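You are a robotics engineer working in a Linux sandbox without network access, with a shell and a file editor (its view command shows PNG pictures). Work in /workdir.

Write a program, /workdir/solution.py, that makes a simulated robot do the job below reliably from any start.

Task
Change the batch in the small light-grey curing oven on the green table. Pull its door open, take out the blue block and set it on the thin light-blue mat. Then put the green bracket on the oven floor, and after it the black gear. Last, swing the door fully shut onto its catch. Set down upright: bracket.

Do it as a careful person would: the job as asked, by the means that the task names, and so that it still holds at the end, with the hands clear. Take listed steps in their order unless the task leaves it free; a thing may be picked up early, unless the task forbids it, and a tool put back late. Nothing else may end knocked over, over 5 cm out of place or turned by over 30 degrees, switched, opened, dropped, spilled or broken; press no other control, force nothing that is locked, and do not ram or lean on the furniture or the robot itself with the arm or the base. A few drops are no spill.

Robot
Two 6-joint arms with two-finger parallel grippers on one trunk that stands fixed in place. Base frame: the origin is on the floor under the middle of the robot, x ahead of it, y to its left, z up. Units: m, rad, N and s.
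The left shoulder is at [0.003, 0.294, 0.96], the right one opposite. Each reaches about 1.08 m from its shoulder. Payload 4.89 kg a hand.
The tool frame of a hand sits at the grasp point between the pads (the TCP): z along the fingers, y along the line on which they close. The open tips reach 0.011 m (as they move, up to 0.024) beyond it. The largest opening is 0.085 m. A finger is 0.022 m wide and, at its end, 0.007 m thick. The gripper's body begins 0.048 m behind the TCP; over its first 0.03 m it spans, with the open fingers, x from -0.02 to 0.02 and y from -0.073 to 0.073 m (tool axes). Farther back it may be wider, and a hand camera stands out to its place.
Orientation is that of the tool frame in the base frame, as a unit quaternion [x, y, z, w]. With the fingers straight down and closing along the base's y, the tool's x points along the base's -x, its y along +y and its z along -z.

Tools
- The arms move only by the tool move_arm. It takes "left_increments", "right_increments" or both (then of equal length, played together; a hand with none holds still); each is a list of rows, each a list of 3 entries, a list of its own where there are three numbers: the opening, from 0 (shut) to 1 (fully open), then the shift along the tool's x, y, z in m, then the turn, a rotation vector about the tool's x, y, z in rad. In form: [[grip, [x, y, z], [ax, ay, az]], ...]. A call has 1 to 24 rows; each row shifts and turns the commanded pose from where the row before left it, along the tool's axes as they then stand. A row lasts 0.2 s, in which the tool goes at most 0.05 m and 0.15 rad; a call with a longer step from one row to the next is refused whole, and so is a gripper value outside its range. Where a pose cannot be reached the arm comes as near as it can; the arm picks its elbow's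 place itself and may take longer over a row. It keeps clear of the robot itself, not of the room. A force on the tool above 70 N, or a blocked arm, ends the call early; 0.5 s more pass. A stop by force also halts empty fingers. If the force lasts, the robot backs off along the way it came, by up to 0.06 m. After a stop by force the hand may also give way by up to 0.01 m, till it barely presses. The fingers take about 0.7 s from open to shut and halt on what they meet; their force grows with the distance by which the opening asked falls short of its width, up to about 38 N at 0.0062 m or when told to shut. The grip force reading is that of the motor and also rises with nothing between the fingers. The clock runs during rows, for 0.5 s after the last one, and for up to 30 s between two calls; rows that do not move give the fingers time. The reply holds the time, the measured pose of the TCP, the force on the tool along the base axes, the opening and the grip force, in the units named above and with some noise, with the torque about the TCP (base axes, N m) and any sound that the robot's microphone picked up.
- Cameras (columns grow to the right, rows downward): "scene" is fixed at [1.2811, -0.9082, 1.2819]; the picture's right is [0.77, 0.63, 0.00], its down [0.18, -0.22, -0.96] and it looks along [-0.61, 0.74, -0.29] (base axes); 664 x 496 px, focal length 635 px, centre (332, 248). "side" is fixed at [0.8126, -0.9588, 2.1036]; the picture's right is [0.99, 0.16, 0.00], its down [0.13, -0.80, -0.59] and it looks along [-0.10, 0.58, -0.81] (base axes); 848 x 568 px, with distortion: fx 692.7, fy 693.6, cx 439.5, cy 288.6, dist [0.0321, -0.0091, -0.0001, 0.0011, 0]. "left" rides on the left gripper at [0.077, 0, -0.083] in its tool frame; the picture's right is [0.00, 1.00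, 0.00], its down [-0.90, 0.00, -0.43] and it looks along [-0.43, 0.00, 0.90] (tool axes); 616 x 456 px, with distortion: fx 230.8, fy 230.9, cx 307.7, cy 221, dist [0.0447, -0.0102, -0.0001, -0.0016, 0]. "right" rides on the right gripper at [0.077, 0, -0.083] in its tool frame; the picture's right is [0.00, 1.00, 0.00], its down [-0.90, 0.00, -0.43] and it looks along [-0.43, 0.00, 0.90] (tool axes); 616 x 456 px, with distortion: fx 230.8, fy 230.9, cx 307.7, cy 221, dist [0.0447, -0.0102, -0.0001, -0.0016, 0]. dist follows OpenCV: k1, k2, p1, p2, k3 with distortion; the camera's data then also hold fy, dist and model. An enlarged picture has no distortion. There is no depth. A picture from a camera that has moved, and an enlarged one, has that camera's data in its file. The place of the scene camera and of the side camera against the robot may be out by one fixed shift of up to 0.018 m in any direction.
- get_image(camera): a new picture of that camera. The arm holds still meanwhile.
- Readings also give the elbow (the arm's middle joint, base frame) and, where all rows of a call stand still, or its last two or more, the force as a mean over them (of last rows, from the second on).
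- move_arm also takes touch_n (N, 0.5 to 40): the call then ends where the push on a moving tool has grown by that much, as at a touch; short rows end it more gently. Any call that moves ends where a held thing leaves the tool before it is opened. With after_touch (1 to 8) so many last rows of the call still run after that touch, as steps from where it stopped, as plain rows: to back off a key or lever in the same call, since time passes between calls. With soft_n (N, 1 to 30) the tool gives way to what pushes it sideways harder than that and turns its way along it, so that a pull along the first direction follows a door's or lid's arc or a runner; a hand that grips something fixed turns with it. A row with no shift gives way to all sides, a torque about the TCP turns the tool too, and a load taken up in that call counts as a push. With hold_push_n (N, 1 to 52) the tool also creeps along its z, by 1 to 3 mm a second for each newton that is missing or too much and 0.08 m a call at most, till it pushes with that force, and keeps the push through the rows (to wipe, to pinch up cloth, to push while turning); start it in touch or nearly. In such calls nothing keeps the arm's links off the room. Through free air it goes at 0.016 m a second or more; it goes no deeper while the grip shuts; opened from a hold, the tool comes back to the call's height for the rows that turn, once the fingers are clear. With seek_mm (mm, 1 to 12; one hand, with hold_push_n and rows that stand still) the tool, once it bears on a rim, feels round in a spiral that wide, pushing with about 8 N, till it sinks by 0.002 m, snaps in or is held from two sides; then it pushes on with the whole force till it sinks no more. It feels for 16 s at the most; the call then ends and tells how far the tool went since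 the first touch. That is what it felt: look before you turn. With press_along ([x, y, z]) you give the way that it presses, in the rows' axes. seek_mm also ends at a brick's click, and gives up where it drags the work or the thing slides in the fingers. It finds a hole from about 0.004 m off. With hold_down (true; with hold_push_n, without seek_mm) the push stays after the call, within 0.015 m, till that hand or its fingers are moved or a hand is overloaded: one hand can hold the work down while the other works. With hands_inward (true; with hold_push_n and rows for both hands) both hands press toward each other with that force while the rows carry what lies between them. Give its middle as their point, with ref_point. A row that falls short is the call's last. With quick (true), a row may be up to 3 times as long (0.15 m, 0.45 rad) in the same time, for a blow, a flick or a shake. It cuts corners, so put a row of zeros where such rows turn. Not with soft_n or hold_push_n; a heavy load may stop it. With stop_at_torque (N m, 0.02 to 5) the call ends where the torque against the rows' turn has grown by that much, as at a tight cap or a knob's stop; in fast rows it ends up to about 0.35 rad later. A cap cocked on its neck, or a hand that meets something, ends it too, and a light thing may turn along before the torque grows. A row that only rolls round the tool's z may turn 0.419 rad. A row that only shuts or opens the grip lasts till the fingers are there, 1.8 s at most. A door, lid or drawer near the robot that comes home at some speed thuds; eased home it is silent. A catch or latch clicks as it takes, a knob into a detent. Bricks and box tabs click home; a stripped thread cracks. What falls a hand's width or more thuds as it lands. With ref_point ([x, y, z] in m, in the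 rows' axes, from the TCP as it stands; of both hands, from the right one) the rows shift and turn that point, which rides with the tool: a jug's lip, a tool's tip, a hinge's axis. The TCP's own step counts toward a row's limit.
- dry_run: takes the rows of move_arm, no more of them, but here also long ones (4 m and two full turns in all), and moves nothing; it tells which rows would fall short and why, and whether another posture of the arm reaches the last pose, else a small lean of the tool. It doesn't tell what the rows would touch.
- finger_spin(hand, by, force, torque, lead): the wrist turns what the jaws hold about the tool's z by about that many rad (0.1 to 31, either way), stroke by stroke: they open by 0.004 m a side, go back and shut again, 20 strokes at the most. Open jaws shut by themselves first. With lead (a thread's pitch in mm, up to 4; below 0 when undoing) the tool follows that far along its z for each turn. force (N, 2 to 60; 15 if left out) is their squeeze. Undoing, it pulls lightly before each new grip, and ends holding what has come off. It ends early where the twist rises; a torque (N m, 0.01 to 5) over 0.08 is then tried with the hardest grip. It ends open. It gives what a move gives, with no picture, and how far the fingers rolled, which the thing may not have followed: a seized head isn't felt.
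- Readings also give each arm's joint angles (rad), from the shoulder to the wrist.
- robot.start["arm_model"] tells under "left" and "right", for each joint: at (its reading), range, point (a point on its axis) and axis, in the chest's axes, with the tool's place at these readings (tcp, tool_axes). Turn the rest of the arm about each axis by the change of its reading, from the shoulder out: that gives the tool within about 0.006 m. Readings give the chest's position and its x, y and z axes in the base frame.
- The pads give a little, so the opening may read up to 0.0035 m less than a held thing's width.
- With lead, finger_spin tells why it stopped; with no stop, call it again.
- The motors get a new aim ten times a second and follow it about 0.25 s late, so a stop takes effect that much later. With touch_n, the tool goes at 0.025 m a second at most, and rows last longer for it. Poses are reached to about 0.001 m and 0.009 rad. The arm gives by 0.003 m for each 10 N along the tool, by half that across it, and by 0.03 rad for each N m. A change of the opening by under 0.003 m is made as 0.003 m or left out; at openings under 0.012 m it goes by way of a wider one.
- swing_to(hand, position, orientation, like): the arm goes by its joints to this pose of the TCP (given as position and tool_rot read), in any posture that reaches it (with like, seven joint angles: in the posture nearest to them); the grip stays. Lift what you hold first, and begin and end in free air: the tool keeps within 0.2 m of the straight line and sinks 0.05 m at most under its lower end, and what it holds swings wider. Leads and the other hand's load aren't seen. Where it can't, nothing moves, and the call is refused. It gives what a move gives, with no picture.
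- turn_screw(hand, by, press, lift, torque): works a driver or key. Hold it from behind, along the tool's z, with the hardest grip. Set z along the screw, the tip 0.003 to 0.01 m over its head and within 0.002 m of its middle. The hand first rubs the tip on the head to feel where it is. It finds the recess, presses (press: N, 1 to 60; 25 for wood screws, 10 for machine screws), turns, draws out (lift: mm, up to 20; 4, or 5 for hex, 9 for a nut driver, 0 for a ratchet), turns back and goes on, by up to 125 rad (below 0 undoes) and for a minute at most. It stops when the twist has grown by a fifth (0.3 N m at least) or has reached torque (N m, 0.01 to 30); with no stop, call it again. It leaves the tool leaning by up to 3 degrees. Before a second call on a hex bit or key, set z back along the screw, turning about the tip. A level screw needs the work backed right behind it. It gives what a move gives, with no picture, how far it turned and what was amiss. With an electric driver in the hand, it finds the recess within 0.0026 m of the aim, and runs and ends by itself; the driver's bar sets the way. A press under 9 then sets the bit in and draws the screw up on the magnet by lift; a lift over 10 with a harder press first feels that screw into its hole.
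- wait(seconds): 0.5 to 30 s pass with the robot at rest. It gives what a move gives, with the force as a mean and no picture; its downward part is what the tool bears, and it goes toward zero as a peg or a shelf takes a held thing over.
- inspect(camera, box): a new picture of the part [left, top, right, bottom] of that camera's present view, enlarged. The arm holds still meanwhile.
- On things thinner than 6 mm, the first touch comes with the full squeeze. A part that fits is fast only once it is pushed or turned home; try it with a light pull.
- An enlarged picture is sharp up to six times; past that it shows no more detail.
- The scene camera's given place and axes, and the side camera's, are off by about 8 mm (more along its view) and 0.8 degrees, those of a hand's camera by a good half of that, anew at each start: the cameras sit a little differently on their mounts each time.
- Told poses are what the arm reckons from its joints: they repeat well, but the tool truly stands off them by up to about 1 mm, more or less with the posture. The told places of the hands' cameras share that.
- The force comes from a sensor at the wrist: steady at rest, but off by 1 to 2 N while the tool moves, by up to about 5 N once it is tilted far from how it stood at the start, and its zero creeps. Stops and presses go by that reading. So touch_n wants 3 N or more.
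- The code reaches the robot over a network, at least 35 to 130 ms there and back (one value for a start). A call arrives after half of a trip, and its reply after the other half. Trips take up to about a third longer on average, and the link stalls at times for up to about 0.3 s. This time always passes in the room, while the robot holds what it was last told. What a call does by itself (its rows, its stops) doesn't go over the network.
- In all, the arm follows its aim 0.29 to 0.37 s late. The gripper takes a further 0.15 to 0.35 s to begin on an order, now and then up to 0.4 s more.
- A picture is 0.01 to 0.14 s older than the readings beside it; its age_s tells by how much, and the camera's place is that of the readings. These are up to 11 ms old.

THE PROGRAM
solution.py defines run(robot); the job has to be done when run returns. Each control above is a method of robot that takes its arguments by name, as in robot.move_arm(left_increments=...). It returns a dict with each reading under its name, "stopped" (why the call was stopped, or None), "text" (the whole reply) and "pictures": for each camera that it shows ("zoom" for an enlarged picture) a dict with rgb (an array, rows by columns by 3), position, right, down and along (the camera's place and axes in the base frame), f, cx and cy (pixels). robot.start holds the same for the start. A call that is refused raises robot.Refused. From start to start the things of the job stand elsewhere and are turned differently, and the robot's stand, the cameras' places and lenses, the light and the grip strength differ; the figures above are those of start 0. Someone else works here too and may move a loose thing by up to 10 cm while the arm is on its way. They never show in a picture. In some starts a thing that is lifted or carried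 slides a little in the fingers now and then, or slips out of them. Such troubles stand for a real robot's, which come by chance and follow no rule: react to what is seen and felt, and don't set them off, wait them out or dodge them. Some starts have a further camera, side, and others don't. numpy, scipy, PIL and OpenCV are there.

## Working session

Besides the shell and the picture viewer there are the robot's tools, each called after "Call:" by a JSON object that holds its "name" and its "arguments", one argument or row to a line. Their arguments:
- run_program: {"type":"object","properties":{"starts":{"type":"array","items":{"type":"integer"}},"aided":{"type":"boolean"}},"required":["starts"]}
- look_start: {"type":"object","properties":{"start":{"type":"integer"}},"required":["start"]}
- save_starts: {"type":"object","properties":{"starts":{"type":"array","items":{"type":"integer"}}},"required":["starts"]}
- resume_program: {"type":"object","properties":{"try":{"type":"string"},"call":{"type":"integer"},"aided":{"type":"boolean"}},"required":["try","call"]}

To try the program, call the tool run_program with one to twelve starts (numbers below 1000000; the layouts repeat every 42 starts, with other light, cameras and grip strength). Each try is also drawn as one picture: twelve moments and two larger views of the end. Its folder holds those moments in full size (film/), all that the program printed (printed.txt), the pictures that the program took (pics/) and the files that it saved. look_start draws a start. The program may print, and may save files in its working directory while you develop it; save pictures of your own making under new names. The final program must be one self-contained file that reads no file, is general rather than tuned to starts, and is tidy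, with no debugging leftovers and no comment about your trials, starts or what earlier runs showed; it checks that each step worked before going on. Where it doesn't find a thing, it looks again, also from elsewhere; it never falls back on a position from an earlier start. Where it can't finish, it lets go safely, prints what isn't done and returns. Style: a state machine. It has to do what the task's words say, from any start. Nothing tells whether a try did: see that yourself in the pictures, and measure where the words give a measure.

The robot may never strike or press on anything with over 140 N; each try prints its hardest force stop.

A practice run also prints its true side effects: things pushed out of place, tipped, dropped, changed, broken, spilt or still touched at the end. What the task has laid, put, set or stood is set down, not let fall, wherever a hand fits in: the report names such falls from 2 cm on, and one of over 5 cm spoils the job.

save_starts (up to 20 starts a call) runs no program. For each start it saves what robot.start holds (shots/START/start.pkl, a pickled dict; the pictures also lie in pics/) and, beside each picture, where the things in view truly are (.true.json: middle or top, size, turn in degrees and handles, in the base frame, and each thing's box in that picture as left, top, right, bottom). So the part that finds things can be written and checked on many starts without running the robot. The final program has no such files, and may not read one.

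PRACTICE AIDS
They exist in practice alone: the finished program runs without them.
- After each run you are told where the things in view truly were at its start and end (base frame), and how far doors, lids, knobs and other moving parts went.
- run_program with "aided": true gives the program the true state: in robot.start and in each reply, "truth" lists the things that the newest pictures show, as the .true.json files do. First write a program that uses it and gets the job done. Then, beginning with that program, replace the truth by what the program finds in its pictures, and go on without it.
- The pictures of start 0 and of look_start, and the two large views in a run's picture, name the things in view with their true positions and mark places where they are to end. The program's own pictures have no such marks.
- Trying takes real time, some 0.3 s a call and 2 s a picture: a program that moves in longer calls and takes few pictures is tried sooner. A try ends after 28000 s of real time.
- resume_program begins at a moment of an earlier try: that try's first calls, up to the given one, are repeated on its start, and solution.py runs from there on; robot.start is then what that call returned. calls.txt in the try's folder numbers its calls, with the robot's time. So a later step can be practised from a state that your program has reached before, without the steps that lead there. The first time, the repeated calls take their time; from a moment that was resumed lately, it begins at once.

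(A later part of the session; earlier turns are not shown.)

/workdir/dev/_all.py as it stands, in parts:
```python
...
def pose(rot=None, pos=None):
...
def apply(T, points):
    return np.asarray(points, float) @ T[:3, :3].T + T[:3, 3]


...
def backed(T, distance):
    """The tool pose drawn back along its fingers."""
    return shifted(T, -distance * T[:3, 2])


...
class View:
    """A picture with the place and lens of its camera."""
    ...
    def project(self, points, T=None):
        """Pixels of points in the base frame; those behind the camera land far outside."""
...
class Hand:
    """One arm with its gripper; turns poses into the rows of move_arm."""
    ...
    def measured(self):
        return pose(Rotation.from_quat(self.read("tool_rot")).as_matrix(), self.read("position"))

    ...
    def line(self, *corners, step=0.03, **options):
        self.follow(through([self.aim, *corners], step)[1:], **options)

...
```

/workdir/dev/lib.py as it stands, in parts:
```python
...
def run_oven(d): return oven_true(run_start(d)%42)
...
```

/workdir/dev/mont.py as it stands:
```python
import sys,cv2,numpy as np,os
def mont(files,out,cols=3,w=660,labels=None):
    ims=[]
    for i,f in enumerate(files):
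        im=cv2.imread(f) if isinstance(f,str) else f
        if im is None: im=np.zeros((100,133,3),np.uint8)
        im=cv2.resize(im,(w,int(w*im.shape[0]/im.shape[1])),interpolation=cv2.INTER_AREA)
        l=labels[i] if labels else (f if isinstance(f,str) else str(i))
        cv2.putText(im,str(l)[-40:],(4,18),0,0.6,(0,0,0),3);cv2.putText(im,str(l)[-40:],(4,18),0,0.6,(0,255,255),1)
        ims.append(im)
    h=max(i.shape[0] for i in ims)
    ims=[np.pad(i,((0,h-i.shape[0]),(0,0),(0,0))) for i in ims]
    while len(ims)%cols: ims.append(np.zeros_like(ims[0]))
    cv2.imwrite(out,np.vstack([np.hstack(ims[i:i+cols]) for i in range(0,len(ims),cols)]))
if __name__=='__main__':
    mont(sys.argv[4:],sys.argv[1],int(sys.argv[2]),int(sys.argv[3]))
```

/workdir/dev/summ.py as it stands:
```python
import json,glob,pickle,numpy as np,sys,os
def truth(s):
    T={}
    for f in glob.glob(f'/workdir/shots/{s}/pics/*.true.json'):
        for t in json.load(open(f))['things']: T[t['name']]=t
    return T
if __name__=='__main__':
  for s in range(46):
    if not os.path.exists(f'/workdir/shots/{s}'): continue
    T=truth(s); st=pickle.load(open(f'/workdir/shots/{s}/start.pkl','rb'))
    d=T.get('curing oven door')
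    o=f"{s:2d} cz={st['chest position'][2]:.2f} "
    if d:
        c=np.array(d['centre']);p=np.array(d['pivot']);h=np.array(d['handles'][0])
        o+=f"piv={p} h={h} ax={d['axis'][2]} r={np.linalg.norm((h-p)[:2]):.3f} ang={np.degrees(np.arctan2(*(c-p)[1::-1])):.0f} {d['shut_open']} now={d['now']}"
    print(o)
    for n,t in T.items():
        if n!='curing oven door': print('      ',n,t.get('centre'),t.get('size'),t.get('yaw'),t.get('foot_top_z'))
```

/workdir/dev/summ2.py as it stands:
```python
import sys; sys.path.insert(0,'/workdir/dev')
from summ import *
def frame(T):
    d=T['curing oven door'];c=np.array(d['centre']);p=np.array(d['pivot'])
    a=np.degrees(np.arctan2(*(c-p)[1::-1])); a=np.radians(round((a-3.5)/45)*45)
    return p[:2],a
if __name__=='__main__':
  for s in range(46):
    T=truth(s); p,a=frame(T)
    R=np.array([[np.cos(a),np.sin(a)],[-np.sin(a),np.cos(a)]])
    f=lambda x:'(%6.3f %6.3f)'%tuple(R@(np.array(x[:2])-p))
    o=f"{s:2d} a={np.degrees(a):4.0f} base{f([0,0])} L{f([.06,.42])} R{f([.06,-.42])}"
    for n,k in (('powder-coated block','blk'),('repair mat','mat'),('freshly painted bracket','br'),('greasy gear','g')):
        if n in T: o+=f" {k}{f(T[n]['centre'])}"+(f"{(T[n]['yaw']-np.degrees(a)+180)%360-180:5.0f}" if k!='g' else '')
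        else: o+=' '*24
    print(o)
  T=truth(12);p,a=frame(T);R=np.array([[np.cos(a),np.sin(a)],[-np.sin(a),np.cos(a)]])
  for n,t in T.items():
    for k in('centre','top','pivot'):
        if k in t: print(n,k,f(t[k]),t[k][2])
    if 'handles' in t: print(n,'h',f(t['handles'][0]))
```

```bash
cd /workdir; cat src/i_job.py
```

```text
# ---------------------------------------------------------------------------
# The job as a state machine: each state does one step, checks it and returns the next state
# ---------------------------------------------------------------------------

# Places of the hand's camera and what it is turned to, in the oven's frame.
SURVEY_VIEWS = [((0.12, -0.30, 1.30), (0.27, -0.02, 1.02)), ((0.20, -0.20, 1.36), (0.18, -0.17, 0.9)),
                ((0.45, -0.38, 1.28), (0.42, -0.05, 0.95)), ((0.72, -0.22, 1.28), (0.45, -0.05, 0.95)),
                ((0.52, -0.06, 1.26), (0.54, 0.0, 0.9))]
INSIDE_VIEWS = [((0.16, -0.22, 1.14), (0.16, 0.17, 0.94)), ((0.22, -0.08, 1.10), (0.16, 0.17, 0.94))]
SIDE_VIEWS = [((0.09, -0.10, 1.08), (0.22, 0.2, 0.94)), ((0.27, -0.10, 1.08), (0.1, 0.2, 0.94))]
DOOR_VIEWS = [((0.24, -0.30, 1.33), (0.08, -0.10, 1.05)), ((0.36, -0.20, 1.30), (0.10, -0.10, 1.05))]
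WIDE_OPEN = np.radians([103, 98, 93])
ENOUGH_EDGES, GUARD_N = 100, 10.0
MOST_TROUBLES, MOST_ROUNDS, MOST_SHOVES, MOST_STAGINGS, MOST_SHUTTINGS = 12, 80, 12, 3, 3


class Job:
    """What has been done so far, and the states."""

    def __init__(self, robot):
        self.robot = robot
        self.hand, self.other = self.hands = [Hand(robot, side) for side in ("left", "right")]
        self.room = self.planner = self.main = self.thing = self.step = self.doubted = None
        self.mounts, self.trail = {}, []
        self.surveyed = self.holding = self.at_handle = self.door_unsure = self.reviewed = False
        self.latched = True
        self.unsure, self.strayed = set(), set()
        self.count = collections.Counter()
        self.overview = [self.view(picture, camera) for camera, picture in robot.start["pictures"].items()]

    # --- Looking ---

    def view(self, picture, camera):
        view = View(picture, camera)
        view.T = nudged(view.told, self.mounts.get(camera, np.zeros(6)))
        view.in_front = [hand.balls(0.003) for hand in self.hands]
        view.door = self.room.door if self.room else 0.0
        return view

    def picture(self, hand):
        hand.rest()
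        reply = self.robot.get_image(camera=hand.side)
        view = self.view(reply["pictures"][hand.side], hand.side)
        debug_view(view, reply, self)  # DBG
        return view

    def look(self, places, gap):
        """Views from those of the places that the arm can get to."""
        views = []
        for eye, target in places:
            posture = self.planner.viewpoint(np.array(eye), np.array(target), gap)
            if posture is not None:
                self.hand.travel(self.planner.route(posture, max(gap, 0.03)))
                debug_tag("inside" if gap == 0.02 else "door" if places is DOOR_VIEWS else "close" if gap < 0.03 else "search" if self.surveyed else "survey")  # DBG
                views.append(self.picture(self.hand))
        return views

    def recognise(self, thing, views, in_oven, near=None):
        """Notes where the thing is if the views show it; faintly will do at the very place where it is expected."""
        found = find_thing(self.room, views, thing, in_oven, near) if views else None
        found = debug_found(self, thing, found, in_oven)  # DBG
        if found is None:
            return False
        T, match = found
        expected = near is not None and thing not in self.strayed and pose_gap(T, near)[0] < 0.015
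        if match < (0.3 if expected else 0.5 if in_oven else 0.62):
            return False
        thing.T = T
        self.unsure.discard(thing)
        self.strayed.discard(thing)
        return True

    def look_closely(self, thing):
        """Looks for the thing round its last place, and anew at what lies about it."""
        room = self.room
        if room.in_oven(thing.T):
            return self.recognise(thing, self.look(INSIDE_VIEWS, 0.02), True, thing.T)
        at = room.local(thing.T)[:3, 3]
        views = self.look([(at + offset, at) for offset in ((0.0, -0.05, 0.27), (0.09, -0.13, 0.24))], 0.025)
        if views and thing is room.block:
            room.mat = find_mat(room, views)
        if not self.recognise(thing, views, False, thing.T):
            return False
        if self.surveyed and thing is not room.block:
            room.clutter = Clutter(room.oven, np.minimum(room.clutter.heights, clutter_heights(room, views)))
        return True

    def seek(self, thing):
        """Looks for the thing at its last place, then in the oven and over the whole table. Tells whether it is found."""
        last = thing.T
        if last is not None and self.look_closely(thing):
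            return True
        for places in (INSIDE_VIEWS, SIDE_VIEWS):
            if self.room.door > OPEN_ENOUGH and self.recognise(thing, self.look(places, 0.02), True):
                return True
        if self.recognise(thing, self.look(SURVEY_VIEWS[1:], 0.04), False) and self.look_closely(thing):
            return True
        thing.T = last
        self.unsure.add(thing)
        return False

    def still_there(self):
        """Whether the hand's camera shows the thing where it is expected; less strictly if it was doubted there in vain."""
        thing = self.thing
        debug_tag("check")  # DBG
        offset, match = seen_offset(self.room, self.picture(self.hand), thing)
        debug_note("still there", thing.name, round(offset, 4), match)  # DBG
        confirmed = self.doubted is not None and pose_gap(self.doubted, thing.T)[0] < 0.006
        if match is None or (offset < 0.014 and match > 0.1 if confirmed else offset < 0.008 and match > 0.3):
            return True
        self.doubted = thing.T
        return False

    # --- Small steps ---

    def work_with(self, hand):
        self.hand, self.other = hand, self.hands[hand is self.hands[0]]
        self.planner = Planner(self.room, self.hand, self.other)

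    def go_to(self, T, opening):
        """Takes the hand through free air to a pose, where it opens as asked."""
        self.hand.grip(min(self.hand.opening, opening))
        self.hand.travel(self.planner.route(self.hand.arm.inverse(T)[0][0]))
        self.hand.grip(opening)

    def reach(self, way_in, opening):
        """Brings the hand to the thing, looking on the way. If the thing has moved, it goes back and returns False."""
        self.go_to(way_in[0], opening)
        self.unsure.add(self.thing)
        poses = through(way_in, 0.02)
        near = max(1, int(np.argmax(np.linalg.norm(poses[:, :3, 3] - poses[-1, :3, 3], axis=1) < 0.06)))
        for first, end in ((1, 1), (1, near), (near, len(poses))):
            self.hand.follow(poses[first:end], touch_n=GUARD_N)
            if not self.still_there():
                self.hand.follow(poses[:end - 1][::-1])
                return False
        return True

    def holds(self, width):
        return -0.0045 < self.hand.width() - width < 0.003

    def swing_door(self, ends):
        """Takes the handle and leads the door round its hinge."""
        hand, room = self.hand, self.room
        swing = self.planner.swing(room.door, ends, room.door == 0 and self.count["pulls"] > 2)
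        self.go_to(backed(swing.holds[0], 0.07), HANDLE_OPENING)
        self.at_handle = self.door_unsure = True
        hand.heard_click = False
        hand.line(swing.holds[0], touch_n=GUARD_N)
        hand.grip(0.0)
        stages = np.digitize(swing.angles, np.radians([2.7, 7, 45]))
        for part in np.split(np.arange(len(stages)), np.union1d([1], np.flatnonzero(np.diff(stages)) + 1)):
            hand.follow(swing.holds[part])
            if not self.holds(2 * HANDLE_RADIUS):
                raise Trouble("the fingers don't hold the door's handle")
            room.door = swing.angles[part[-1]]

    def is_placed(self, thing):
        room = self.room
        if thing.T is None or thing in self.strayed:
            return False
        outline = apply(thing.T, thing.skin)
        if thing is room.block:
            return not room.in_oven(thing.T) and room.mat_margin(outline).min() > 0.01
        return room.in_oven(thing.T) and apply(np.linalg.inv(room.oven), outline)[:, 1].min() > DOOR_HI[1] + 0.012

    # --- States: getting to know the room ---

    def find_oven(self):
        oven, _, edges = best_oven(self.overview, oven_guesses(self.overview))
        debug_oven(self.robot, oven, f"first {edges:.0f}")  # DBG
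        if edges < ENOUGH_EDGES:
            self.count["glances"] += 1
            return self.glance if self.count["glances"] <= 3 else self.give_up
        self.room = Room(oven)
        stand = apply(oven, (0.16, -0.65, 0.96))
        self.main = min(self.hands, key=lambda hand: np.linalg.norm(hand.arm.base - stand))
        self.work_with(self.main)
        for hand in self.hands:
            hand.arm.spare(self.room.table_top(), hand.joints()[0])
        return self.park

    def glance(self):
        """Each hand rises a little and tips its camera for a further view."""
        tip = ((0, -0.3, 0), (0, 0, 0.7), (0, 0, -1.4))[self.count["glances"] - 1]
        for hand in self.hands:
            hand.line(nudged(shifted(hand.aim, 0.04 * UP), (0, 0, 0, *tip)), touch_n=GUARD_N)
            self.overview.append(self.picture(hand))
        return self.find_oven

    def park(self):
        planner = Planner(self.room, self.other, self.hand)
        self.other.travel(planner.route(planner.parking(), 0.05))
        return self.choose if self.surveyed else self.survey

    def survey(self):
        room, seen = self.room, {}
        for _ in range(2):
            missing = [place for place in SURVEY_VIEWS if not seen.get(place)]
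            seen.update({place: self.look([place], 0.045) for place in missing})
            views = sum(seen.values(), [])
            if not views:
                raise Trouble("the arm can't get to look at the table")
            if missing:
                oven, mounts, edges = best_oven(views, [room.oven])
                debug_oven(self.robot, oven, f"survey {len(views)} {edges:.0f}")  # DBG
                if edges < ENOUGH_EDGES:
                    self.overview += views
                    self.room = None
                    raise Trouble("the oven isn't where it seemed to be")
                room.oven, self.mounts = oven, mounts
                room.tone = table_tone(room, views)
                room.mat = find_mat(room, views)
                self.hand.arm.spare(room.table_top(), self.hand.joints()[0])
        if room.mat is None:
            raise Trouble("the mat isn't to be seen")
        room.mat_tone = mat_tone(room, views)
        for thing in (room.bracket, room.gear):
            self.recognise(thing, views, False)
            if not self.seek(thing):
                raise Trouble(f"the {thing.name} isn't to be seen")
        room.clutter = Clutter(room.oven, clutter_heights(room, views))
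        self.unsure.add(room.block)
        self.surveyed = True
        return self.choose

    # --- States: the job ---

    def choose(self):
        """Picks the first step that is still to be done."""
        room = self.room
        self.count["rounds"] += 1
        if self.count["rounds"] > MOST_ROUNDS or self.count["troubles"] > MOST_TROUBLES:
            return self.give_up
        if self.door_unsure:
            return self.check_door
        waiting = [thing for thing in room.things if not self.is_placed(thing)]
        if not waiting:
            if room.door == 0 and self.latched:
                return self.withdraw
            return self.shut_door if self.reviewed else self.review
        self.reviewed = False
        if room.door < OPEN_ENOUGH:
            waiting = [thing for thing in (room.bracket, room.gear)
                       if thing in self.strayed or room.door_gap(thing, thing.T) < 0.012]
            if not waiting:
                return self.open_door
        self.thing = waiting[0]
        return self.locate if self.thing in self.unsure else self.plan

    def open_door(self):
        self.count["pulls"] += 1
        self.swing_door(WIDE_OPEN)
        return self.leave_handle

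    def leave_handle(self):
        self.at_handle = False
        self.latched |= self.hand.heard_click
        self.hand.grip(HANDLE_OPENING)
        self.hand.line(backed(self.hand.aim, 0.07))
        return self.check_door

    def check_door(self):
        self.hand.grip(0.0)
        views = self.look(DOOR_VIEWS, 0.04)
        if not views:
            raise Trouble("the door isn't to be seen")
        angle = door_angle(self.room, views)
        debug_door(self, angle)  # DBG
        if abs(angle - self.room.door) > rad(3):
            self.room.door = angle if angle > rad(1.6) else 0.0
        self.latched &= self.room.door == 0
        self.door_unsure = False
        return self.choose

    def locate(self):
        self.hand.grip(0.0)
        if not self.seek(self.thing) and not self.is_placed(self.thing):
            raise Trouble(f"the {self.thing.name} isn't to be seen")
        return self.choose if self.hand is self.main else self.change_hands

    def plan(self):
        room, thing = self.room, self.thing
        most = MOST_SHOVES if thing is room.block else MOST_STAGINGS
        self.step = self.planner.next_step(thing, self.count[thing] < most)
        if self.step is None and not room.in_oven(thing.T) and self.count[thing] < most:
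            self.count[thing] += 1
            return self.change_hands
        if self.step is None:
            self.unsure.add(thing)
            raise Trouble(f"there is no way to move the {thing.name}")
        debug_plan(self)  # DBG
        if isinstance(self.step, Shove):
            return self.shove
        self.count[thing] += thing is not room.block and not room.in_oven(self.step.carry[-1])
        return self.approach

    def change_hands(self):
        """The arms trade roles: the second one fetches what the main one can't take, then gives way again."""
        self.work_with(self.other)
        self.park()
        return self.choose if self.hand is self.main else self.fetch

    def fetch(self):
        self.step = self.planner.staging(self.thing, Planner(self.room, self.other, self.hand))
        if self.step is None:
            self.unsure.add(self.thing)
            raise Trouble(f"neither arm can take the {self.thing.name}")
        debug_plan(self)  # DBG
        return self.approach

    def shove(self):
        """Draws or turns the block on the oven's floor toward a pose in which it can be grasped."""
        hand, shove = self.hand, self.step
        if not self.reach(shove.way_in, 0.0):
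            return self.locate
        self.count[self.thing] += 1
        if shove.presses:
            if not hand.lower(0.016, 4.0):
                raise Trouble("the fingertips didn't meet the block")
            sunk = hand.aim[2, 3] - shove.stroke[0][2, 3]
            hand.follow(shifted(shove.stroke[1:], sunk * UP), hold_push_n=6.0, press_along=(-hand.aim[2, :3]).tolist())
        else:
            hand.line(*shove.stroke, step=0.005, touch_n=2 * GUARD_N)
        self.thing.T = shove.end
        hand.line(*shove.way_out)
        return self.locate

    def approach(self):
        return self.grasp if self.reach(self.step.way_in, self.step.grasp.opening) else self.locate

    def grasp(self):
        self.hand.grip(0.0)
        if not self.holds(self.step.grasp.width):
            raise Trouble(f"the fingers didn't get hold of the {self.thing.name}")
        self.holding = True
        self.strayed.add(self.thing)
        return self.carry

    def carry(self):
        hand, move = self.hand, self.step
        for before, T in zip(move.carry, move.carry[1:-1]):
            self.trail.append(hand.aim)
            if before is move.carry[0]:
                hand.line(T @ move.grasp.hold, step=0.004)
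            elif self.room.in_oven(before) or self.room.in_oven(T):
                hand.line(T @ move.grasp.hold, step=0.02, touch_n=1.5 * GUARD_N)
            else:
                hand.line(T @ move.grasp.hold, step=0.02)
            if not self.holds(move.grasp.width):
                raise Trouble(f"the {self.thing.name} has slipped from the fingers")
            debug_carried(self)  # DBG
        self.trail = []
        return self.set_down

    def set_down(self):
        hand, move, thing = self.hand, self.step, self.thing
        if not hand.lower(hand.aim[2, 3] - move.way_out[0][2, 3] + 0.009, 4.0):
            raise Trouble(f"the {thing.name} met nothing to stand on")
        debug_note("set down dz", round(hand.aim[2, 3] - move.way_out[0][2, 3], 4))  # DBG
        hand.grip(move.grasp.opening)
        self.holding, thing.T = False, move.carry[-1]
        self.strayed.discard(thing)
        hand.line(*move.way_out[1:], touch_n=GUARD_N)
        return self.locate

    def review(self):
        """Makes sure, before the door is shut, that all three things are where they belong."""
        room = self.room
        self.hand.grip(0.0)
        if room.door > OPEN_ENOUGH:
            views = self.look(INSIDE_VIEWS, 0.02)
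            for thing in (room.bracket, room.gear):
                if not self.recognise(thing, views, True, thing.T):
                    self.seek(thing)
        self.seek(room.block)
        self.reviewed = True
        return self.choose

    def shut_door(self):
        hand = self.hand
        self.count["shuttings"] += 1
        if self.count["shuttings"] > MOST_SHUTTINGS:
            return self.give_up
        self.swing_door([0.0])
        home = shifted(hand.aim, 0.012 * self.room.oven[:3, 1])
        hand.feel(between(hand.aim, home, 0.001), touch_n=12.0 if hand.heard_click else 40.0)
        debug_note("click", hand.heard_click)  # DBG
        return self.leave_handle

    def withdraw(self):
        """Takes the hand well away and makes sure that the door has left the block on the mat."""
        block = self.room.block
        self.recognise(block, self.look(SURVEY_VIEWS[1:2], 0.04), False, block.T)
        if not self.is_placed(block):
            return self.choose
        print("Done: the block is on the mat, the bracket and the gear are in the oven, and its door is shut.")

    # --- States: when a step has failed ---

    def after(self, trouble):
        """The next step toward an empty hand in free air."""
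        print(f"Trouble: {str(trouble)[:120]}")
        debug_note("TROUBLE", trouble)  # DBG
        self.count["troubles"] += 1
        if self.at_handle:
            return self.leave_handle
        if self.holding:
            return self.put_back if self.trail else self.let_go
        return self.draw_back if self.count["troubles"] <= MOST_TROUBLES + 2 else self.give_up

    def put_back(self):
        """Takes the held thing back along the way that it came."""
        trail, self.trail = self.trail, []
        if self.holds(self.step.grasp.width):
            self.hand.line(*trail[:0:-1], step=0.02, touch_n=2 * GUARD_N)
        return self.let_go

    def let_go(self):
        """Lowers the thing till it stands, if it is still in the fingers."""
        self.holding = False
        self.thing.T = self.room.under(self.hand.aim @ np.linalg.inv(self.step.grasp.hold))
        if self.holds(self.step.grasp.width):
            self.hand.lower(self.hand.aim[2, 3] - TABLE_Z, 4.0)
        return self.draw_back

    def draw_back(self):
        hand = self.hand
        if hand.opening == 0 and hand.width() > 0.002:
            hand.grip(min(hand.width() + 0.025, MAX_OPENING))
        if self.surveyed:
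            hand.line(*self.planner.retreat(self.thing), touch_n=2 * GUARD_N)
        if self.count["troubles"] > MOST_TROUBLES:
            return self.give_up
        if not self.surveyed:
            return self.park if self.room else self.find_oven
        return self.choose if hand is self.main else self.change_hands

    def give_up(self):
        room = self.room
        if not self.surveyed:
            print("Not done: nothing was moved, as the oven, the mat, the bracket and the gear weren't all found.")
            return
        undone = [f"the {thing.name} isn't {'on the mat' if thing is room.block else 'in the oven'}"
                  for thing in room.things if not self.is_placed(thing)]
        undone += ["the door isn't known to be shut on its catch"] * (self.door_unsure or not self.latched)
        print("Not done: " + "; ".join(undone or ["the hand isn't clear of the door"]) + ".")


def run(robot):
    job = Job(robot)
    state = job.find_oven
    while state:
        debug_state(job, state)  # DBG
        try:
            state = state()
        except (Trouble, robot.Refused) as trouble:
            state = job.after(trouble)
```

```bash
cd /workdir; cat dev/dbg.py dev/log.sh dev/pv.py dev/build.sh dev/ed.py; ls runs | tail -20
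```

```text
import time as _time, pickle as _pickle
_OUT = open("moves.txt", "w") if __name__ != "_all" else None
_TN = {'block': 'powder-coated block', 'bracket': 'freshly painted bracket', 'gear': 'greasy gear', 'mat': 'repair mat'}
_TRUTH = {}


def debug_note(*a):
    if _OUT:
        print(*a, file=_OUT, flush=True)


def debug_state(job, state):
    debug_note(f"== {state.__name__} {job.thing.name if job.thing else ''} [{job.robot._n}] cpu={_time.process_time():.0f}")


def debug_move(hand, n, options):
    r = hand.reading
    g = pose_gap(hand.aim, hand.measured())
    snd = [l[:130] for l in r["text"].split("\n") if not l.startswith(("left_", "right_", "chest", "clock", "left joints", "right joints", "stopped", "stops so"))]
    debug_note(f"  [{hand.robot._n}] t={r['clock']:.1f} {hand.side[0]} n={n} {list(options) or ''} off={g[0]*1000:.1f}mm/{g[1]:.3f} F={hand.force().round(1)} w={hand.width():.4f} gf={hand.read('grasp_force')} {(r['stopped'] or '')[:160]} {snd or ''}")


def truth_of(reply, name):
    for t in reply.get("truth", []):
        if t["name"] == name:
            return t


def true_oven(start):
    d = truth_of(start, "curing oven door")
    c, p = np.array(d["centre"]), np.array(d["pivot"])
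    a = math.degrees(math.atan2(c[1] - p[1], c[0] - p[0])) + d["now"]
    return flat_pose(p[0], p[1], 0, rad(round((a - 3.5) / 45) * 45))


_TAG = [""]


def debug_tag(t):
    _TAG[0] = t


def debug_carried(job):
    if "truth" in job.robot.start and _CARRY_PICS:
        debug_tag("carried")
        job.picture(job.hand)


_CARRY_PICS = False


def debug_view(view, reply, job):
    tag = _TAG[0]
    if job.room is None:
        return
    d = dict(view.__dict__)
    d["rgb"] = cv2.imencode(".png", view.rgb)[1].tobytes()
    room = job.room
    d["ctx"] = dict(n=job.robot._n, oven=room.oven, mat=room.mat, tone=room.tone, things={t.name: t.T for t in room.things}, aim=job.hand.aim,
                    tcp=job.hand.measured(), width=job.hand.width(), thing=job.thing and job.thing.name, hold=job.step.grasp.hold if isinstance(job.step, Move) else None, mounts=job.mounts, mat_tone=room.mat_tone,
                    heights=room.clutter.heights.astype(np.float16), joints=[h.joints() for h in job.hands])
    for t in reply.get("truth", []):
        _TRUTH[t["name"]] = t
    with open("views.pkl", "ab") as f:
        _pickle.dump((tag, d, reply.get("truth", [])), f)
    if tag in ("lifted", "carried", "check") and truth_of(reply, _TN[job.thing.name]):
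        t = truth_of(reply, _TN[job.thing.name])
        T = job.thing.T if tag == "check" else job.hand.measured() @ np.linalg.inv(job.step.grasp.hold)
        debug_note("  truth", tag, debug_error(job.thing, T, t), {k: v for k, v in t.items() if k in ("tilt", "lean", "up", "upright")})


def debug_error(thing, T, t):
    sym = {"block": 180, "bracket": 360, "gear": 1e-3}[thing.name]
    e = (np.array([*t["centre"][:2], t["foot_top_z"][0]]) - T[:3, 3]) @ T[:3, :3] * 1000
    return f"err {e.round(1)} {(t['yaw'] - math.degrees(yaw_of(T)) + sym / 2) % sym - sym / 2:.0f}deg h={t['foot_top_z'][1] - t['foot_top_z'][0]:.3f}"


def debug_place(room, T):
    L = room.local(T)
    return f"({L[0, 3]:.3f},{L[1, 3]:.3f},{L[2, 3]:.3f},{math.degrees(yaw_of(L)):.0f})"


def debug_found(job, thing, found, in_oven):
    t = _TRUTH.get(_TN[thing.name])
    debug_note("found", thing.name, found and f"{debug_place(job.room, found[0])} q={found[1]:.2f} " + (debug_error(thing, found[0], t) if t else ""))
    if t and (t["foot_top_z"][0] > 0.93) == in_oven and t["tilt"] < 5 and (found is None or found[1] < 0.3 or np.linalg.norm(found[0][:2, 3] - t["centre"][:2]) > 0.015):
        debug_note("VISION FAIL", thing.name, job.robot._n)
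    return found


def debug_door(job, angle):
    debug_note(f"door seen {math.degrees(angle):.1f} believed {math.degrees(job.room.door):.1f} true", _TRUTH.get("curing oven door", {}).get("now"))


def debug_plan(job):
    m, room = job.step, job.room
    if isinstance(m, Shove):
        return debug_note("shove", "drag" if m.presses else "twist", round(m.score, 3), debug_place(room, m.end))
    g = m.carry[-1] @ m.grasp.hold
    z = room.local(g)[:3, 2]
    debug_note(f"plan {job.thing.name} {m.score * 1000:.0f}mm p{math.degrees(math.asin(-z[2])):.0f}{'u' if g[2, 0] < 0 else ''} h{math.degrees(math.atan2(z[1], z[0])):.0f} w{m.grasp.width} z{max(T[2, 3] for T in m.carry):.3f} {debug_place(room, m.carry[0])} -> {debug_place(room, m.carry[-1])}")


def debug_oven(robot, oven, what):
    if "truth" in robot.start:
        D = np.linalg.inv(true_oven(robot.start)) @ oven
        debug_note(what, "oven error", ((apply(D, (0.2, 0.02, 0))[:2] - (0.2, 0.02)) * 1000).round(1), round(math.degrees(yaw_of(D)), 2))
    else:
        debug_note(what)
#!/bin/bash
# log.sh rundir [from-pattern] : compact log
grep -v "^  \[" /workdir/runs/$1/moves.txt | grep -v "^== \(choose\|plan\|locate\|find_oven\|park\|grasp\)" | cut -c1-${2:-170}
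from lib import *
# pv.py run n1 n2 ... : montage of recorded views
d=sys.argv[1];V=run_views(d)
if len(sys.argv)==2: print([(v.ctx['n'],v.tag) for v in V]);sys.exit()
sel=[v for v in V if str(v.ctx['n']) in sys.argv[2:] or v.tag in sys.argv[2:]]
g=float(os.environ.get('G',1))
mont([(255*(v.rgb[:,:,::-1]/255.)**g).astype(np.uint8) for v in sel],'m1.png',min(3,len(sel)),int(os.environ.get('W',500)),[f"{v.ctx['n']} {v.tag}" for v in sel])
#!/bin/bash
# build.sh [exp file] : dev build
cd /workdir
if [ -n "$1" ]; then cat $(ls src/*.py) dev/dbg.py $1 > solution.py; else cat src/*.py dev/dbg.py > solution.py; fi
python3 -m py_compile solution.py
def sub(p,a,b,n=1):
    p='/workdir/src/'+p if '/' not in p else p
    s=open(p).read()
    assert a in s,(p,a)
    open(p,'w').write(s.replace(a,b) if n==0 else s.replace(a,b,n))
def cut(p,a,b,new):
    p='/workdir/src/'+p if '/' not in p else p
    s=open(p).read();i=s.index(a);j=s.index(b,i) if b else len(s)
    open(p,'w').write(s[:i]+new+s[j:])
017_start3
017_start4
017_start6
017_start8
017_start9
018_start7
019_start14
019_start2
019_start21
019_start7
020_start217
020_start225
020_start226
020_start227
020_start228
020_start229
020_start230
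020_start232
020_start233
020_start234
```

```bash
cd /workdir; cat dev/lib.py; dev/log.sh 020_start230 | head -60; grep -n "as much\|stopped\|touch" runs/020_start230/moves.txt | grep -v "\['touch_n'\] off.*gf=[-0-9.]* *$" | cut -c1-260 | head -20
```

```text
import sys,glob,pickle,json,os,importlib
sys.path.insert(0,'/workdir/dev')
src=''.join(open(f).read() for f in sorted(glob.glob('/workdir/src/*.py')))
open('/workdir/dev/_all.py','w').write(src)
from _all import *
import _all as S
from summ import truth
from summ2 import frame
from mont import mont
def start(s): return pickle.load(open(f'/workdir/shots/{s}/start.pkl','rb'))
def oven_true(s):
    p,a=frame(truth(s)); return flat_pose(p[0],p[1],0,a)
def load_view(png,cam=None):
    d=json.load(open(png[:-4]+'.json')); d['rgb']=cv2.imread(png)[:,:,::-1]
    return View(d,cam or png[:-4].split('_')[-1])
def joints(st,side): return np.delete(np.array(st[side+'_joint angles']),2)
def canvas(v,k=2): return cv2.resize(v.rgb[:,:,::-1],None,fx=k,fy=k,interpolation=cv2.INTER_CUBIC)
def dline(im,v,a,b,col=(0,0,255),k=2):
    p=v.project(np.linspace(a,b,20)); p=p[v.inside(p,-300)]
    if len(p)>1: cv2.polylines(im,[np.round(((p+.5)*k-.5)*16).astype(np.int32)],False,col,1,cv2.LINE_AA,4)
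def dbox(im,v,T,lo,hi,col=(0,0,255),k=2):
    import itertools
    C=np.array(list(itertools.product(*zip(lo,hi))));W=apply(T,C)
    for i in range(8):
        for j in range(i):
            if bin(i^j).count('1')==1: dline(im,v,W[i],W[j],col,k)
def dballs(im,v,C,r,col=(0,255,0),k=2):
    p=v.project(C); d=(C-v.T[:3,3])@v.T[:3,2]
    m=np.zeros(im.shape[:2],np.uint8)
    for a,b,c in zip(p,r,d):
        if c>0.05 and v.inside(a,-200): cv2.circle(m,tuple(np.round((a+.5)*k-.5).astype(int).tolist()),int(round(b*v.f[0]/c*k)),255,-1)
    cs,_=cv2.findContours(m,cv2.RETR_LIST,cv2.CHAIN_APPROX_NONE); cv2.drawContours(im,cs,-1,col,1)
def ortho(v,O,axis,val,ra,rb,res=0.001,gamma=1,grid=0.02):
    a=np.arange(ra[0],ra[1],res);b=np.arange(rb[1],rb[0],-res);A,B=np.meshgrid(a,b)
    P=np.insert(np.stack([A,B],-1),axis,val,axis=-1);p=v.project(apply(O,P)).astype(np.float32)
    im=cv2.remap(v.rgb[:,:,::-1],p[...,0],p[...,1],cv2.INTER_CUBIC);im=(255*(im/255.)**gamma).astype(np.uint8)
    o=im.copy()
    for x in np.arange(np.ceil(ra[0]/grid)*grid,ra[1],grid):
        i=int(round((x-ra[0])/res));cv2.line(o,(i,0),(i,len(b)),(0,0,255),1);cv2.putText(im,'%.2f'%x,(i+2,len(b)-5),0,.4,(0,0,255),1)
    for y in np.arange(np.ceil(rb[0]/grid)*grid,rb[1],grid):
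        i=int(round((rb[1]-y)/res));cv2.line(o,(0,i),(len(a),i),(0,0,255),1);cv2.putText(im,'%.2f'%y,(2,i-2),0,.4,(0,0,255),1)
    return cv2.addWeighted(im,.7,o,.3,0)

def robot_balls(st,reading,camera):
    out=[]
    for side in('left','right'):
        a=Arm(side,st);w=reading[side+'_grip_width']
        parts=a.balls(joints(reading,side),np.vstack([hand_balls(w),finger_balls(w)]))
        out+=[(m[0],r+0.003) for m,r in parts]
    return out
def start_views(s):
    st=start(s);V=[View(p,c) for c,p in st['pictures'].items()]
    for v in V: v.in_front=robot_balls(st,st,v.camera)
    return V
def oven_err(O,s):
    D=np.linalg.inv(oven_true(s))@O
    return np.r_[(apply(D,(0.2,0.02,0))[:2]-(0.2,0.02))*1000,np.degrees(yaw_of(D))].round(1)
ALL=sorted(int(x) for x in os.listdir('/workdir/shots'))
def run_views(d):
    out=[]
    with open(f'/workdir/runs/{d}/views.pkl','rb') as f:
        while True:
            try: tag,dd,tr=pickle.load(f)
            except EOFError: break
            v=View.__new__(View);v.__dict__.update(dd);v.door=dd.get('door',0 if tag in('survey','close','start','fixed') else rad(99));v.rgb=cv2.imdecode(np.frombuffer(dd['rgb'],np.uint8),1);v.tag=tag;v.truth={t['name']:t for t in tr};out.append(v)
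    return out
def run_start(d): return int(d.split('start')[1])
def run_oven(d): return oven_true(run_start(d)%42)
def RUNS(): return sorted(os.path.basename(os.path.dirname(f)) for f in glob.glob('/workdir/runs/*/views.pkl') if '012_start7' not in f)
TN={'block':'powder-coated block','bracket':'freshly painted bracket','gear':'greasy gear','mat':'repair mat','strap':'strap buckle','wood':'wooden box corner'}
def tpose(t,name=None): return flat_pose(t['centre'][0],t['centre'][1],t['foot_top_z'][0],rad(t['yaw']))
def all_truth(V):
    T={}
    for v in V[::-1]: T.update(v.truth)
    return T
def room_at(v):
    c=v.ctx;room=Room(c['oven']);room.mat=c['mat'];room.tone=c['tone'];room.door=v.door
    for t in room.things: t.T=c['things'][t.name]
    room.clutter=Clutter(room.oven,c['heights'].astype(float))
    return room
def tmask(v,th,T,er=0):
    m=np.zeros(v.rgb.shape[:2],np.uint8)
    for part in th.parts: cv2.fillConvexPoly(m,cv2.convexHull(v.project(apply(T,part)).round().astype(np.int32)),1)
    if er>0: m=cv2.erode(m,np.ones((2*er+1,)*2,np.uint8))
    if er<0: m=cv2.dilate(m,np.ones((-2*er+1,)*2,np.uint8))
    return m>0
def NEW(k=16): return [d for d in RUNS() if int(d[:3])>=k]
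def load_run(d):
    "views with the final mounts, and a room factory"
    V=run_views(d);c=V[-1].ctx
    for v in V: v.T=nudged(v.told,c['mounts'][v.camera])
    r=room_at(V[-1]);mt=mat_tone(r,[v for v in V if v.tag=='survey'])
    def at(v):
        room=room_at(v);room.oven,room.mat,room.tone,room.mat_tone=r.oven,r.mat,r.tone,mt
        return room
    return V,at
first 237
== survey  [2] cpu=4
survey 5 361
found bracket (0.463,-0.231,0.900,38) q=0.96 
found bracket (0.462,-0.230,0.900,39) q=0.97 
found gear (0.504,-0.013,0.900,45) q=0.88 
found gear (0.504,-0.014,0.900,45) q=0.90 
== open_door  [29] cpu=8
== leave_handle  [39] cpu=9
== check_door  [41] cpu=9
door seen 104.0 believed 103.0 true None
found block (0.246,0.236,0.940,115) q=0.83 
shove drag 0.008 (0.160,0.100,0.940,115)
== shove block [54] cpu=11
still there block 0.0011 0.7480387102926663
TROUBLE stopped in row 3 (right hand): the force on the tool changed by as much as was asked; the commanded pose now lies on the row's line, as far along as the tool got
== draw_back block [58] cpu=11
found block (0.244,0.234,0.940,109) q=0.81 
shove drag 0.011 (0.160,0.135,0.940,109)
== shove block [65] cpu=12
still there block 0.001 0.7355237046458482
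still there block 0.0054 0.5877286475007641
still there block 0.0061 0.45785865101278456
found block (0.164,0.141,0.940,116) q=1.00 
plan block 18mm p33 h90 w0.05 z0.949 (0.164,0.141,0.940,116) -> (0.230,-0.155,0.903,90)
== approach block [83] cpu=13
still there block 0.0007 0.9875683739433118
still there block 0.0018 0.9742212674543501
still there block 0.0018 0.8092278120419282
== carry block [94] cpu=13
== set_down block [98] cpu=13
set down dz -0.0029
found block (0.229,-0.156,0.903,90) q=0.94 
plan bracket 20mm p24 h135 w0.006 z0.957 (0.462,-0.230,0.900,39) -> (0.107,0.115,0.940,45)
== approach bracket [108] cpu=14
still there bracket 0.001 0.9498539435248295
still there bracket 0.0007 0.9533187454412837
still there bracket 0.0005 0.9263992818130994
== carry bracket [119] cpu=14
== set_down bracket [123] cpu=14
set down dz 0.0007
found bracket (0.108,0.121,0.940,46) q=0.95 
plan gear 14mm p52u h90 w0.025 z0.957 (0.504,-0.014,0.900,45) -> (0.182,0.075,0.940,105)
== approach gear [133] cpu=15
still there gear 0.0014 0.929491202707944
still there gear 0.0011 0.9143235435724603
still there gear 0.0016 0.7345290467728993
== carry gear [144] cpu=16
== set_down gear [149] cpu=16
set down dz -0.002
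found gear (0.182,0.078,0.940,45) q=0.72 
== review gear [159] cpu=16
found bracket (0.107,0.122,0.940,46) q=0.96 
found gear (0.182,0.078,0.940,45) q=0.71 
found block (0.229,-0.158,0.903,90) q=0.93 
== shut_door gear [171] cpu=17
click True
== leave_handle gear [181] cpu=18
== check_door gear [183] cpu=18
door seen 1.5 believed 0.0 true None
51:  [58] t=95.2 r n=7 ['touch_n'] off=98.5mm/0.011 F=[ 1.1 -2.9 -6.3] w=0.0000 gf=20.1 stopped in row 3 (right hand): the force on the tool changed by as much as was asked; the commanded pose now lies on the row's line, as far along as the tool go 
52:TROUBLE stopped in row 3 (right hand): the force on the tool changed by as much as was asked; the commanded pose now lies on the row's line, as far along as the tool got
70:  [75] t=126.9 r n=11 ['touch_n'] off=7.9mm/0.011 F=[ 2.1 -2.4 -0.1] w=0.0000 gf=20.5 stopped in row 10 (right hand): the force on the tool changed by as much as was asked; the commanded pose now lies on the row's line, as far along as the tool g 
96:  [99] t=177.6 r n=18 ['touch_n'] off=6.2mm/0.009 F=[ 0.6 -4.3  0.6] w=0.0499 gf=26.4 stopped in row 15 (right hand): the force on the tool changed by as much as was asked; the commanded pose now lies on the row's line, as far along as the tool g 
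124:  [124] t=225.7 r n=18 ['touch_n'] off=10.1mm/0.008 F=[-0.9 -4.   1.3] w=0.0081 gf=27.2 stopped in row 14 (right hand): the force on the tool changed by as much as was asked; the commanded pose now lies on the row's line, as far along as the tool g 
153:  [150] t=280.1 r n=18 ['touch_n'] off=7.1mm/0.008 F=[ 0.3 -2.1 -2.2] w=0.0255 gf=27.2 stopped in row 16 (right hand): the force on the tool changed by as much as was asked; the commanded pose now lies on the row's line, as far along as the tool g 
182:  [181] t=333.6 r n=12 ['touch_n'] off=13.7mm/0.013 F=[-3.  -3.7  3. ] w=0.0112 gf=27.1 stopped in row 6 (right hand): the force on the tool changed by as much as was asked; the commanded pose now lies on the row's line, as far along as the tool go 
```

```bash
cd /workdir; sed -n 40,75p runs/020_start230/moves.txt | cut -c1-200; sed -n 54,60p runs/020_start230/calls.txt | cut -c1-400; ls runs/020_start230 runs/020_start230/pics | head -40
```

```text
== choose  [48] cpu=10
== locate block [48] cpu=10
  [49] t=81.3 r n=14  off=1.4mm/0.002 F=[ 0.9 -4.1 -0.2] w=0.0000 gf=19.6  
  [52] t=83.9 r n=4  off=1.2mm/0.006 F=[ 0.6 -4.   1. ] w=0.0000 gf=19.5  
found block (0.246,0.236,0.940,115) q=0.83 
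== choose block [54] cpu=10
== plan block [54] cpu=10
shove drag 0.008 (0.160,0.100,0.940,115)
== shove block [54] cpu=11
  [55] t=91.3 r n=22  off=0.6mm/0.003 F=[ 1.7 -2.8 -2. ] w=0.0000 gf=20.0  
still there block 0.0011 0.7480387102926663
  [58] t=95.2 r n=7 ['touch_n'] off=98.5mm/0.011 F=[ 1.1 -2.9 -6.3] w=0.0000 gf=20.1 stopped in row 3 (right hand): the force on the tool changed by as much as was asked; the commanded pose now lies o
TROUBLE stopped in row 3 (right hand): the force on the tool changed by as much as was asked; the commanded pose now lies on the row's line, as far along as the tool got
== draw_back block [58] cpu=11
  [59] t=103.9 r n=7 ['touch_n'] off=3.2mm/0.009 F=[ 2.1 -1.9 -1.5] w=0.0000 gf=19.4  
== choose block [59] cpu=11
== locate block [59] cpu=11
  [60] t=105.2 r n=3  off=3.5mm/0.010 F=[ 1.  -3.6 -0.5] w=0.0000 gf=19.8  
  [63] t=107.7 r n=3  off=2.3mm/0.015 F=[ 0.4 -3.3  0.8] w=0.0000 gf=20.1  
found block (0.244,0.234,0.940,109) q=0.81 
== choose block [65] cpu=11
== plan block [65] cpu=11
shove drag 0.011 (0.160,0.135,0.940,109)
== shove block [65] cpu=12
  [66] t=111.4 r n=4  off=3.0mm/0.014 F=[ 1.9 -3.  -1.5] w=0.0000 gf=20.0  
still there block 0.001 0.7355237046458482
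  [69] t=118.8 r n=7 ['touch_n'] off=1.7mm/0.014 F=[ 1.4 -3.2 -1.2] w=0.0000 gf=19.9  
still there block 0.0054 0.5877286475007641
  [72] t=123.2 r n=3 ['touch_n'] off=1.7mm/0.014 F=[ 1.6 -3.2 -1.4] w=0.0000 gf=19.8  
still there block 0.0061 0.45785865101278456
  [75] t=126.9 r n=11 ['touch_n'] off=7.9mm/0.011 F=[ 2.1 -2.4 -0.1] w=0.0000 gf=20.5 stopped in row 10 (right hand): the force on the tool changed by as much as was asked; the commanded pose now lies
  [76] t=131.0 r n=17 ['hold_push_n', 'press_along'] off=0.5mm/0.009 F=[ 4.9 -2.9  6.2] w=0.0000 gf=20.2  
  [77] t=133.3 r n=8  off=2.3mm/0.011 F=[ 1.9 -3.  -1.5] w=0.0000 gf=19.9  
== locate block [77] cpu=12
  [78] t=134.6 r n=3  off=2.3mm/0.006 F=[ 1.3 -3.  -0.1] w=0.0000 gf=19.6  
  [81] t=137.0 r n=3  off=2.9mm/0.008 F=[ 0.7 -4.1  0.4] w=0.0000 gf=19.5  
54 91.3 s move_arm
55 92.4 s wait
56 92.4 s get_image
57 95.2 s move_arm
58 103.9 s move_arm
59 105.2 s move_arm
60 106.3 s wait
runs/020_start230:
calls.txt
film
film.png
moves.txt
pics
printed.txt
solution.py
views.pkl

runs/020_start230/pics:
000_left.json
000_left.png
000_right.json
000_right.png
000_scene.json
000_scene.png
000_side.json
000_side.png
005_right.json
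005_right.png
009_right.json
009_right.png
012_right.json
012_right.png
016_right.json
016_right.png
019_right.json
019_right.png
023_right.json
023_right.png
026_right.json
026_right.png
030_right.json
030_right.png
033_right.json
033_right.png
055_right.json
055_right.png
058_right.json
```

```bash
cd /workdir; cat > dev/exp7.py <<'E'


def run(robot):
    r = robot.start
    for k in r:
        if k not in ("pictures", "arm_model", "truth", "text"):
            print(k, r[k])
    print(r["text"][:1500])
    r = robot.wait(seconds=1)
    print(r["right_ft_force"], r["right_wrist_torque"], r["right_position"], r["right_tool_rot"])
    for cam in ("scene", "side", "left"):
        try:
            robot.get_image(camera=cam)
        except robot.Refused as e:
            print(e)
    for i in range(4):
        r = robot.move_arm(right_increments=[[0, [0, 0, 0.002], [0, 0, 0]]] + [[0, [0, 0, 0], [0, 0, 0]]] * 3)
        print(r["right_ft_force"], r["right_wrist_torque"], r["right_position"], r["stopped"])
E
dev/build.sh dev/exp7.py
```

```text
(no output)
```

Call:
{"name": "resume_program", "arguments": {
  "try": "020_start230",
  "call": 57
}}

```text
start 230: the program ran to its end; ended at 103 s after 8 calls; force stops 0; side effects: none; picture: runs/021_start230/film.png
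truly, at the start (base frame, m): curing oven door middle [0.644, 0.034, 1.049], turned to 0.0 degrees (shut 0.0, open 105.0); powder-coated block middle [0.871, 0.123, 0.952], turned -110.0 degrees; repair mat middle [0.565, -0.155, 0.901], turned 135.0 degrees; freshly painted bracket middle [0.696, -0.359, 0.93], turned -6.0 degrees; floor of the curing oven top [0.757, 0.134, 0.94], turned -45.0 degrees; greasy gear middle [0.879, -0.233, 0.92], turned -39.0 degrees; strap buckle middle [0.506, -0.193, 0.909], turned 143.0 degrees; curing oven dial middle [0.785, -0.106, 1.03], turned to -0.0 degrees (shut 0.0, open 270.0)
truly, at the end (base frame, m): curing oven door middle [0.411, 0.045, 1.049], turned to 102.5 degrees (shut 0.0, open 105.0); powder-coated block middle [0.871, 0.123, 0.952], turned -110.0 degrees; repair mat middle [0.565, -0.155, 0.901], turned 135.0 degrees; freshly painted bracket middle [0.696, -0.359, 0.93], turned -6.0 degrees; floor of the curing oven top [0.757, 0.134, 0.94], turned -45.0 degrees; greasy gear middle [0.879, -0.233, 0.92], turned -39.0 degrees; curing oven dial middle [0.785, -0.106, 1.03], turned to -0.0 degrees (shut 0.0, open 270.0); strap buckle middle [0.506, -0.193, 0.909], turned 143.0 degrees; assembly table left top drawer middle [0.665, -0.155, 0.786], slid to 0.0 (shut 0.0, open 0.383); glue gun switch middle [1.093, -0.152, 1.063], turned to -0.0 degrees (shut 0.0, open 50.0); glue gun middle [1.075, -0.17, 0.977], turned -45.0 degrees; assembly table left second drawer middle [0.665, -0.155, 0.686], slid to 0.0 (shut 0.0, open 0.383)
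truly, parts that move: curing oven door turns from 0 (shut) to 105 (open) degrees: 0 at the start, 0 to 102.5 on the way, 102.5 at the end; curing oven dial turns from 0 (shut) to 270 (open) degrees: -0 at the start, -0 to -0 on the way, -0 at the end; glue gun switch turns from 0 (shut) to 50 (open) degrees: -0 at the start, -0 to -0 on the way, -0 at the end; glue stick slides from 0 (shut) to 45 (open) mm: 0 at the start, 0 to 0 on the way, 0 at the end; assembly table left top drawer slides from 0 (shut) to 383 (open) mm: 0 at the start, 0 to 0 on the way, 0 at the end; assembly table left second drawer slides from 0 (shut) to 383 (open) mm: 0 at the start, 0 to 0 on the way, 0 at the end; assembly table left third drawer slides from 0 (shut) to 383 (open) mm: 0 at the start, 0 to 0 on the way, 0 at the end
stopped stopped in row 3 (right hand): the force on the tool changed by as much as was asked; the commanded pose now lies on the row's line, as far along as the tool got
clock 95.2
left_position [0.4005, 0.3356, 1.3014]
left_tool_rot [-0.073, 0.997, 0.001, 0.0]
left_ft_force [0.7, -0.1, -0.1]
left_wrist_torque [-0.01, 0.08, 0.0]
left_grip_width 0.0853
left_grasp_force 0.0
left_joint angles [-0.148, -0.3, 0.0, 1.401, 1.101, 1.573, -0.002]
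left_elbow [-0.0628, 0.3939, 1.3659]
right_position [0.7087, 0.0323, 1.0806]
right_tool_rot [-0.194, 0.855, 0.105, 0.469]
right_ft_force [1.1, -2.9, -6.3]
right_wrist_torque [0.24, -0.4, 0.39]
right_grip_width 0.0
right_grasp_force 19.9
right_joint angles [0.436, 0.469, 0.0, 1.676, 3.149, 1.566, -0.005]
right_elbow [0.231, -0.332, 1.3391]
right joints allow a turn about the tool's z of [2.967, -2.967]
chest position [-0.0002, -0.0001, 0.9598]
chest axes [[1.0, 0.0, -0.0002], [0.0, 1.0, 0.0], [0.0002, 0.0, 1.0]]
stopped in row 3 (right hand) the force on the tool changed by as much as was asked; the commanded pose now lies on the row's line, as far along as the tool got
clock: 95.2
left_position: [0.4005, 0.3356, 1.3014]
left_tool_rot: [-0.073, 0.997, 0.001, 0.0]
left_ft_force: [0.7, -0.1, -0.1]
left_wrist_torque: [-0.01, 0.08, 0.0]
left_grip_width: 0.0853
left_grasp_force: 0.0
left_joint angles: [-0.148, -0.3, 0.0, 1.401, 1.101, 1.573, -0.002]
left_elbow: [-0.0628, 0.3939, 1.3659]
right_position: [0.7087, 0.0323, 1.0806]
right_tool_rot: [-0.194, 0.855, 0.105, 0.469]
right_ft_force: [1.1, -2.9, -6.3]
right_wrist_torque: [0.24, -0.4, 0.39]
right_grip_width: 0.0
right_grasp_force: 19.9
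right_joint angles: [0.436, 0.469, 0.0, 1.676, 3.149, 1.566, -0.005]
right_elbow: [0.231, -0.332, 1.3391]
right joints allow a turn about the tool's z of: [2.967, -2.967]
chest position: [-0.0002, -0.0001, 0.9598]
chest axes: [[1.0, 0.0, -0.0002], [0.0, 1.0, 0.0], [0.0002, 0.0, 1.0]]
stopped in row 3 (right hand): the force on the tool changed by as much as was asked; the commanded pose now lies on the row's line, as far along as the tool got
[1.8, -3.4, -9.5] [0.28, -0.48, 0.42] [0.709, 0.0323, 1.0808] [-0.194, 0.854, 0.106, 0.471]
[-0.9, -5.9, -7.0] [0.5, -0.62, 0.52] [0.7097, 0.0329, 1.0808] None
[-4.1, -8.5, -6.5] [0.71, -0.88, 0.61] [0.71, 0.0333, 1.0811] None
[-5.7, -8.5, -6.2] [0.72, -0.99, 0.62] [0.711, 0.034, 1.0807] None
[-4.7, -6.8, -5.9] [0.56, -0.89, 0.56] [0.7125, 0.0346, 1.0796] None
```

```bash
cd /workdir; cat > dev/t31.py <<'E'
from lib import *
O=run_oven('020_start230')
T=pose(Rotation.from_quat([-0.194, 0.855, 0.105, 0.469]).as_matrix(),[0.7087, 0.0323, 1.0806])
L=np.linalg.inv(O)@T
print(L.round(3))
F0=np.array([1.8,-3.4,-9.5]);M0=np.array([.28,-.48,.42])
for F,M in (([-0.9,-5.9,-7.0],[0.5,-0.62,0.52]),([-4.1,-8.5,-6.5],[0.71,-0.88,0.61]),([-5.7,-8.5,-6.2],[0.72,-0.99,0.62])):
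    dF=np.array(F)-F0;dM=np.array(M)-M0
    r0=np.cross(dF,dM)/(dF@dF);d=dF/np.linalg.norm(dF)
    # intersect with oven y=0.021
    p=apply(np.linalg.inv(O),T[:3,3]+r0);dl=d@O[:3,:3]
    s=(0.021-p[1])/dl[1];c=p+s*dl
    print('contact oven',c.round(3),'tool',apply(np.linalg.inv(L),c).round(3),'dF oven',(dF@O[:3,:3]).round(1))
# lintel edge in tool frame
for x in (0.15,0.17,0.19,0.2,0.21,0.23):
    print(x,apply(np.linalg.inv(L),(x,0.021,1.170)).round(4))
E
python3 dev/t31.py; ls runs/021_start230/pics | tail
```

```text
[[-0.178 -0.943  0.283  0.196]
 [-0.508  0.334  0.794  0.054]
 [-0.843 -0.002 -0.538  1.081]
 [ 0.     0.     0.     1.   ]]
contact oven [0.168 0.021 1.172] tool [-0.055  0.015 -0.083] dF oven [-0.1 -3.7  2.5]
contact oven [0.17  0.021 1.169] tool [-0.053  0.014 -0.081] dF oven [-0.6 -7.8  3. ]
contact oven [0.167 0.021 1.168] tool [-0.052  0.016 -0.081] dF oven [-1.7 -8.9  3.3]
0.15 [-0.0505  0.0324 -0.0871]
0.17 [-0.0541  0.0135 -0.0815]
0.19 [-0.0577 -0.0054 -0.0758]
0.2 [-0.0594 -0.0148 -0.073 ]
0.21 [-0.0612 -0.0242 -0.0702]
0.23 [-0.0648 -0.0431 -0.0645]
074_scene.json
074_scene.png
075_side.json
075_side.png
076_left.json
076_left.png
```

```bash
cd /workdir; cat > dev/exp7.py <<'E'


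def run(robot):
    hand = Hand(robot, "right")
    hand.opening = 0.0
    hand.line(backed(hand.aim, 0.15))
    r = robot.wait(seconds=0.5)
    T = hand.measured()
    out = [r["right_position"], r["right_tool_rot"]]
    for cam in ("scene", "side"):
        v = View(robot.get_image(camera=cam)["pictures"][cam], cam)
        p = v.project(apply(T, (0, 0, -0.09)))
        box = [int(p[0] - 70), int(p[1] - 55), int(p[0] + 70), int(p[1] + 55)]
        robot.inspect(camera=cam, box=box)
    print(out)
E
dev/build.sh dev/exp7.py
```

```text
(no output)
```

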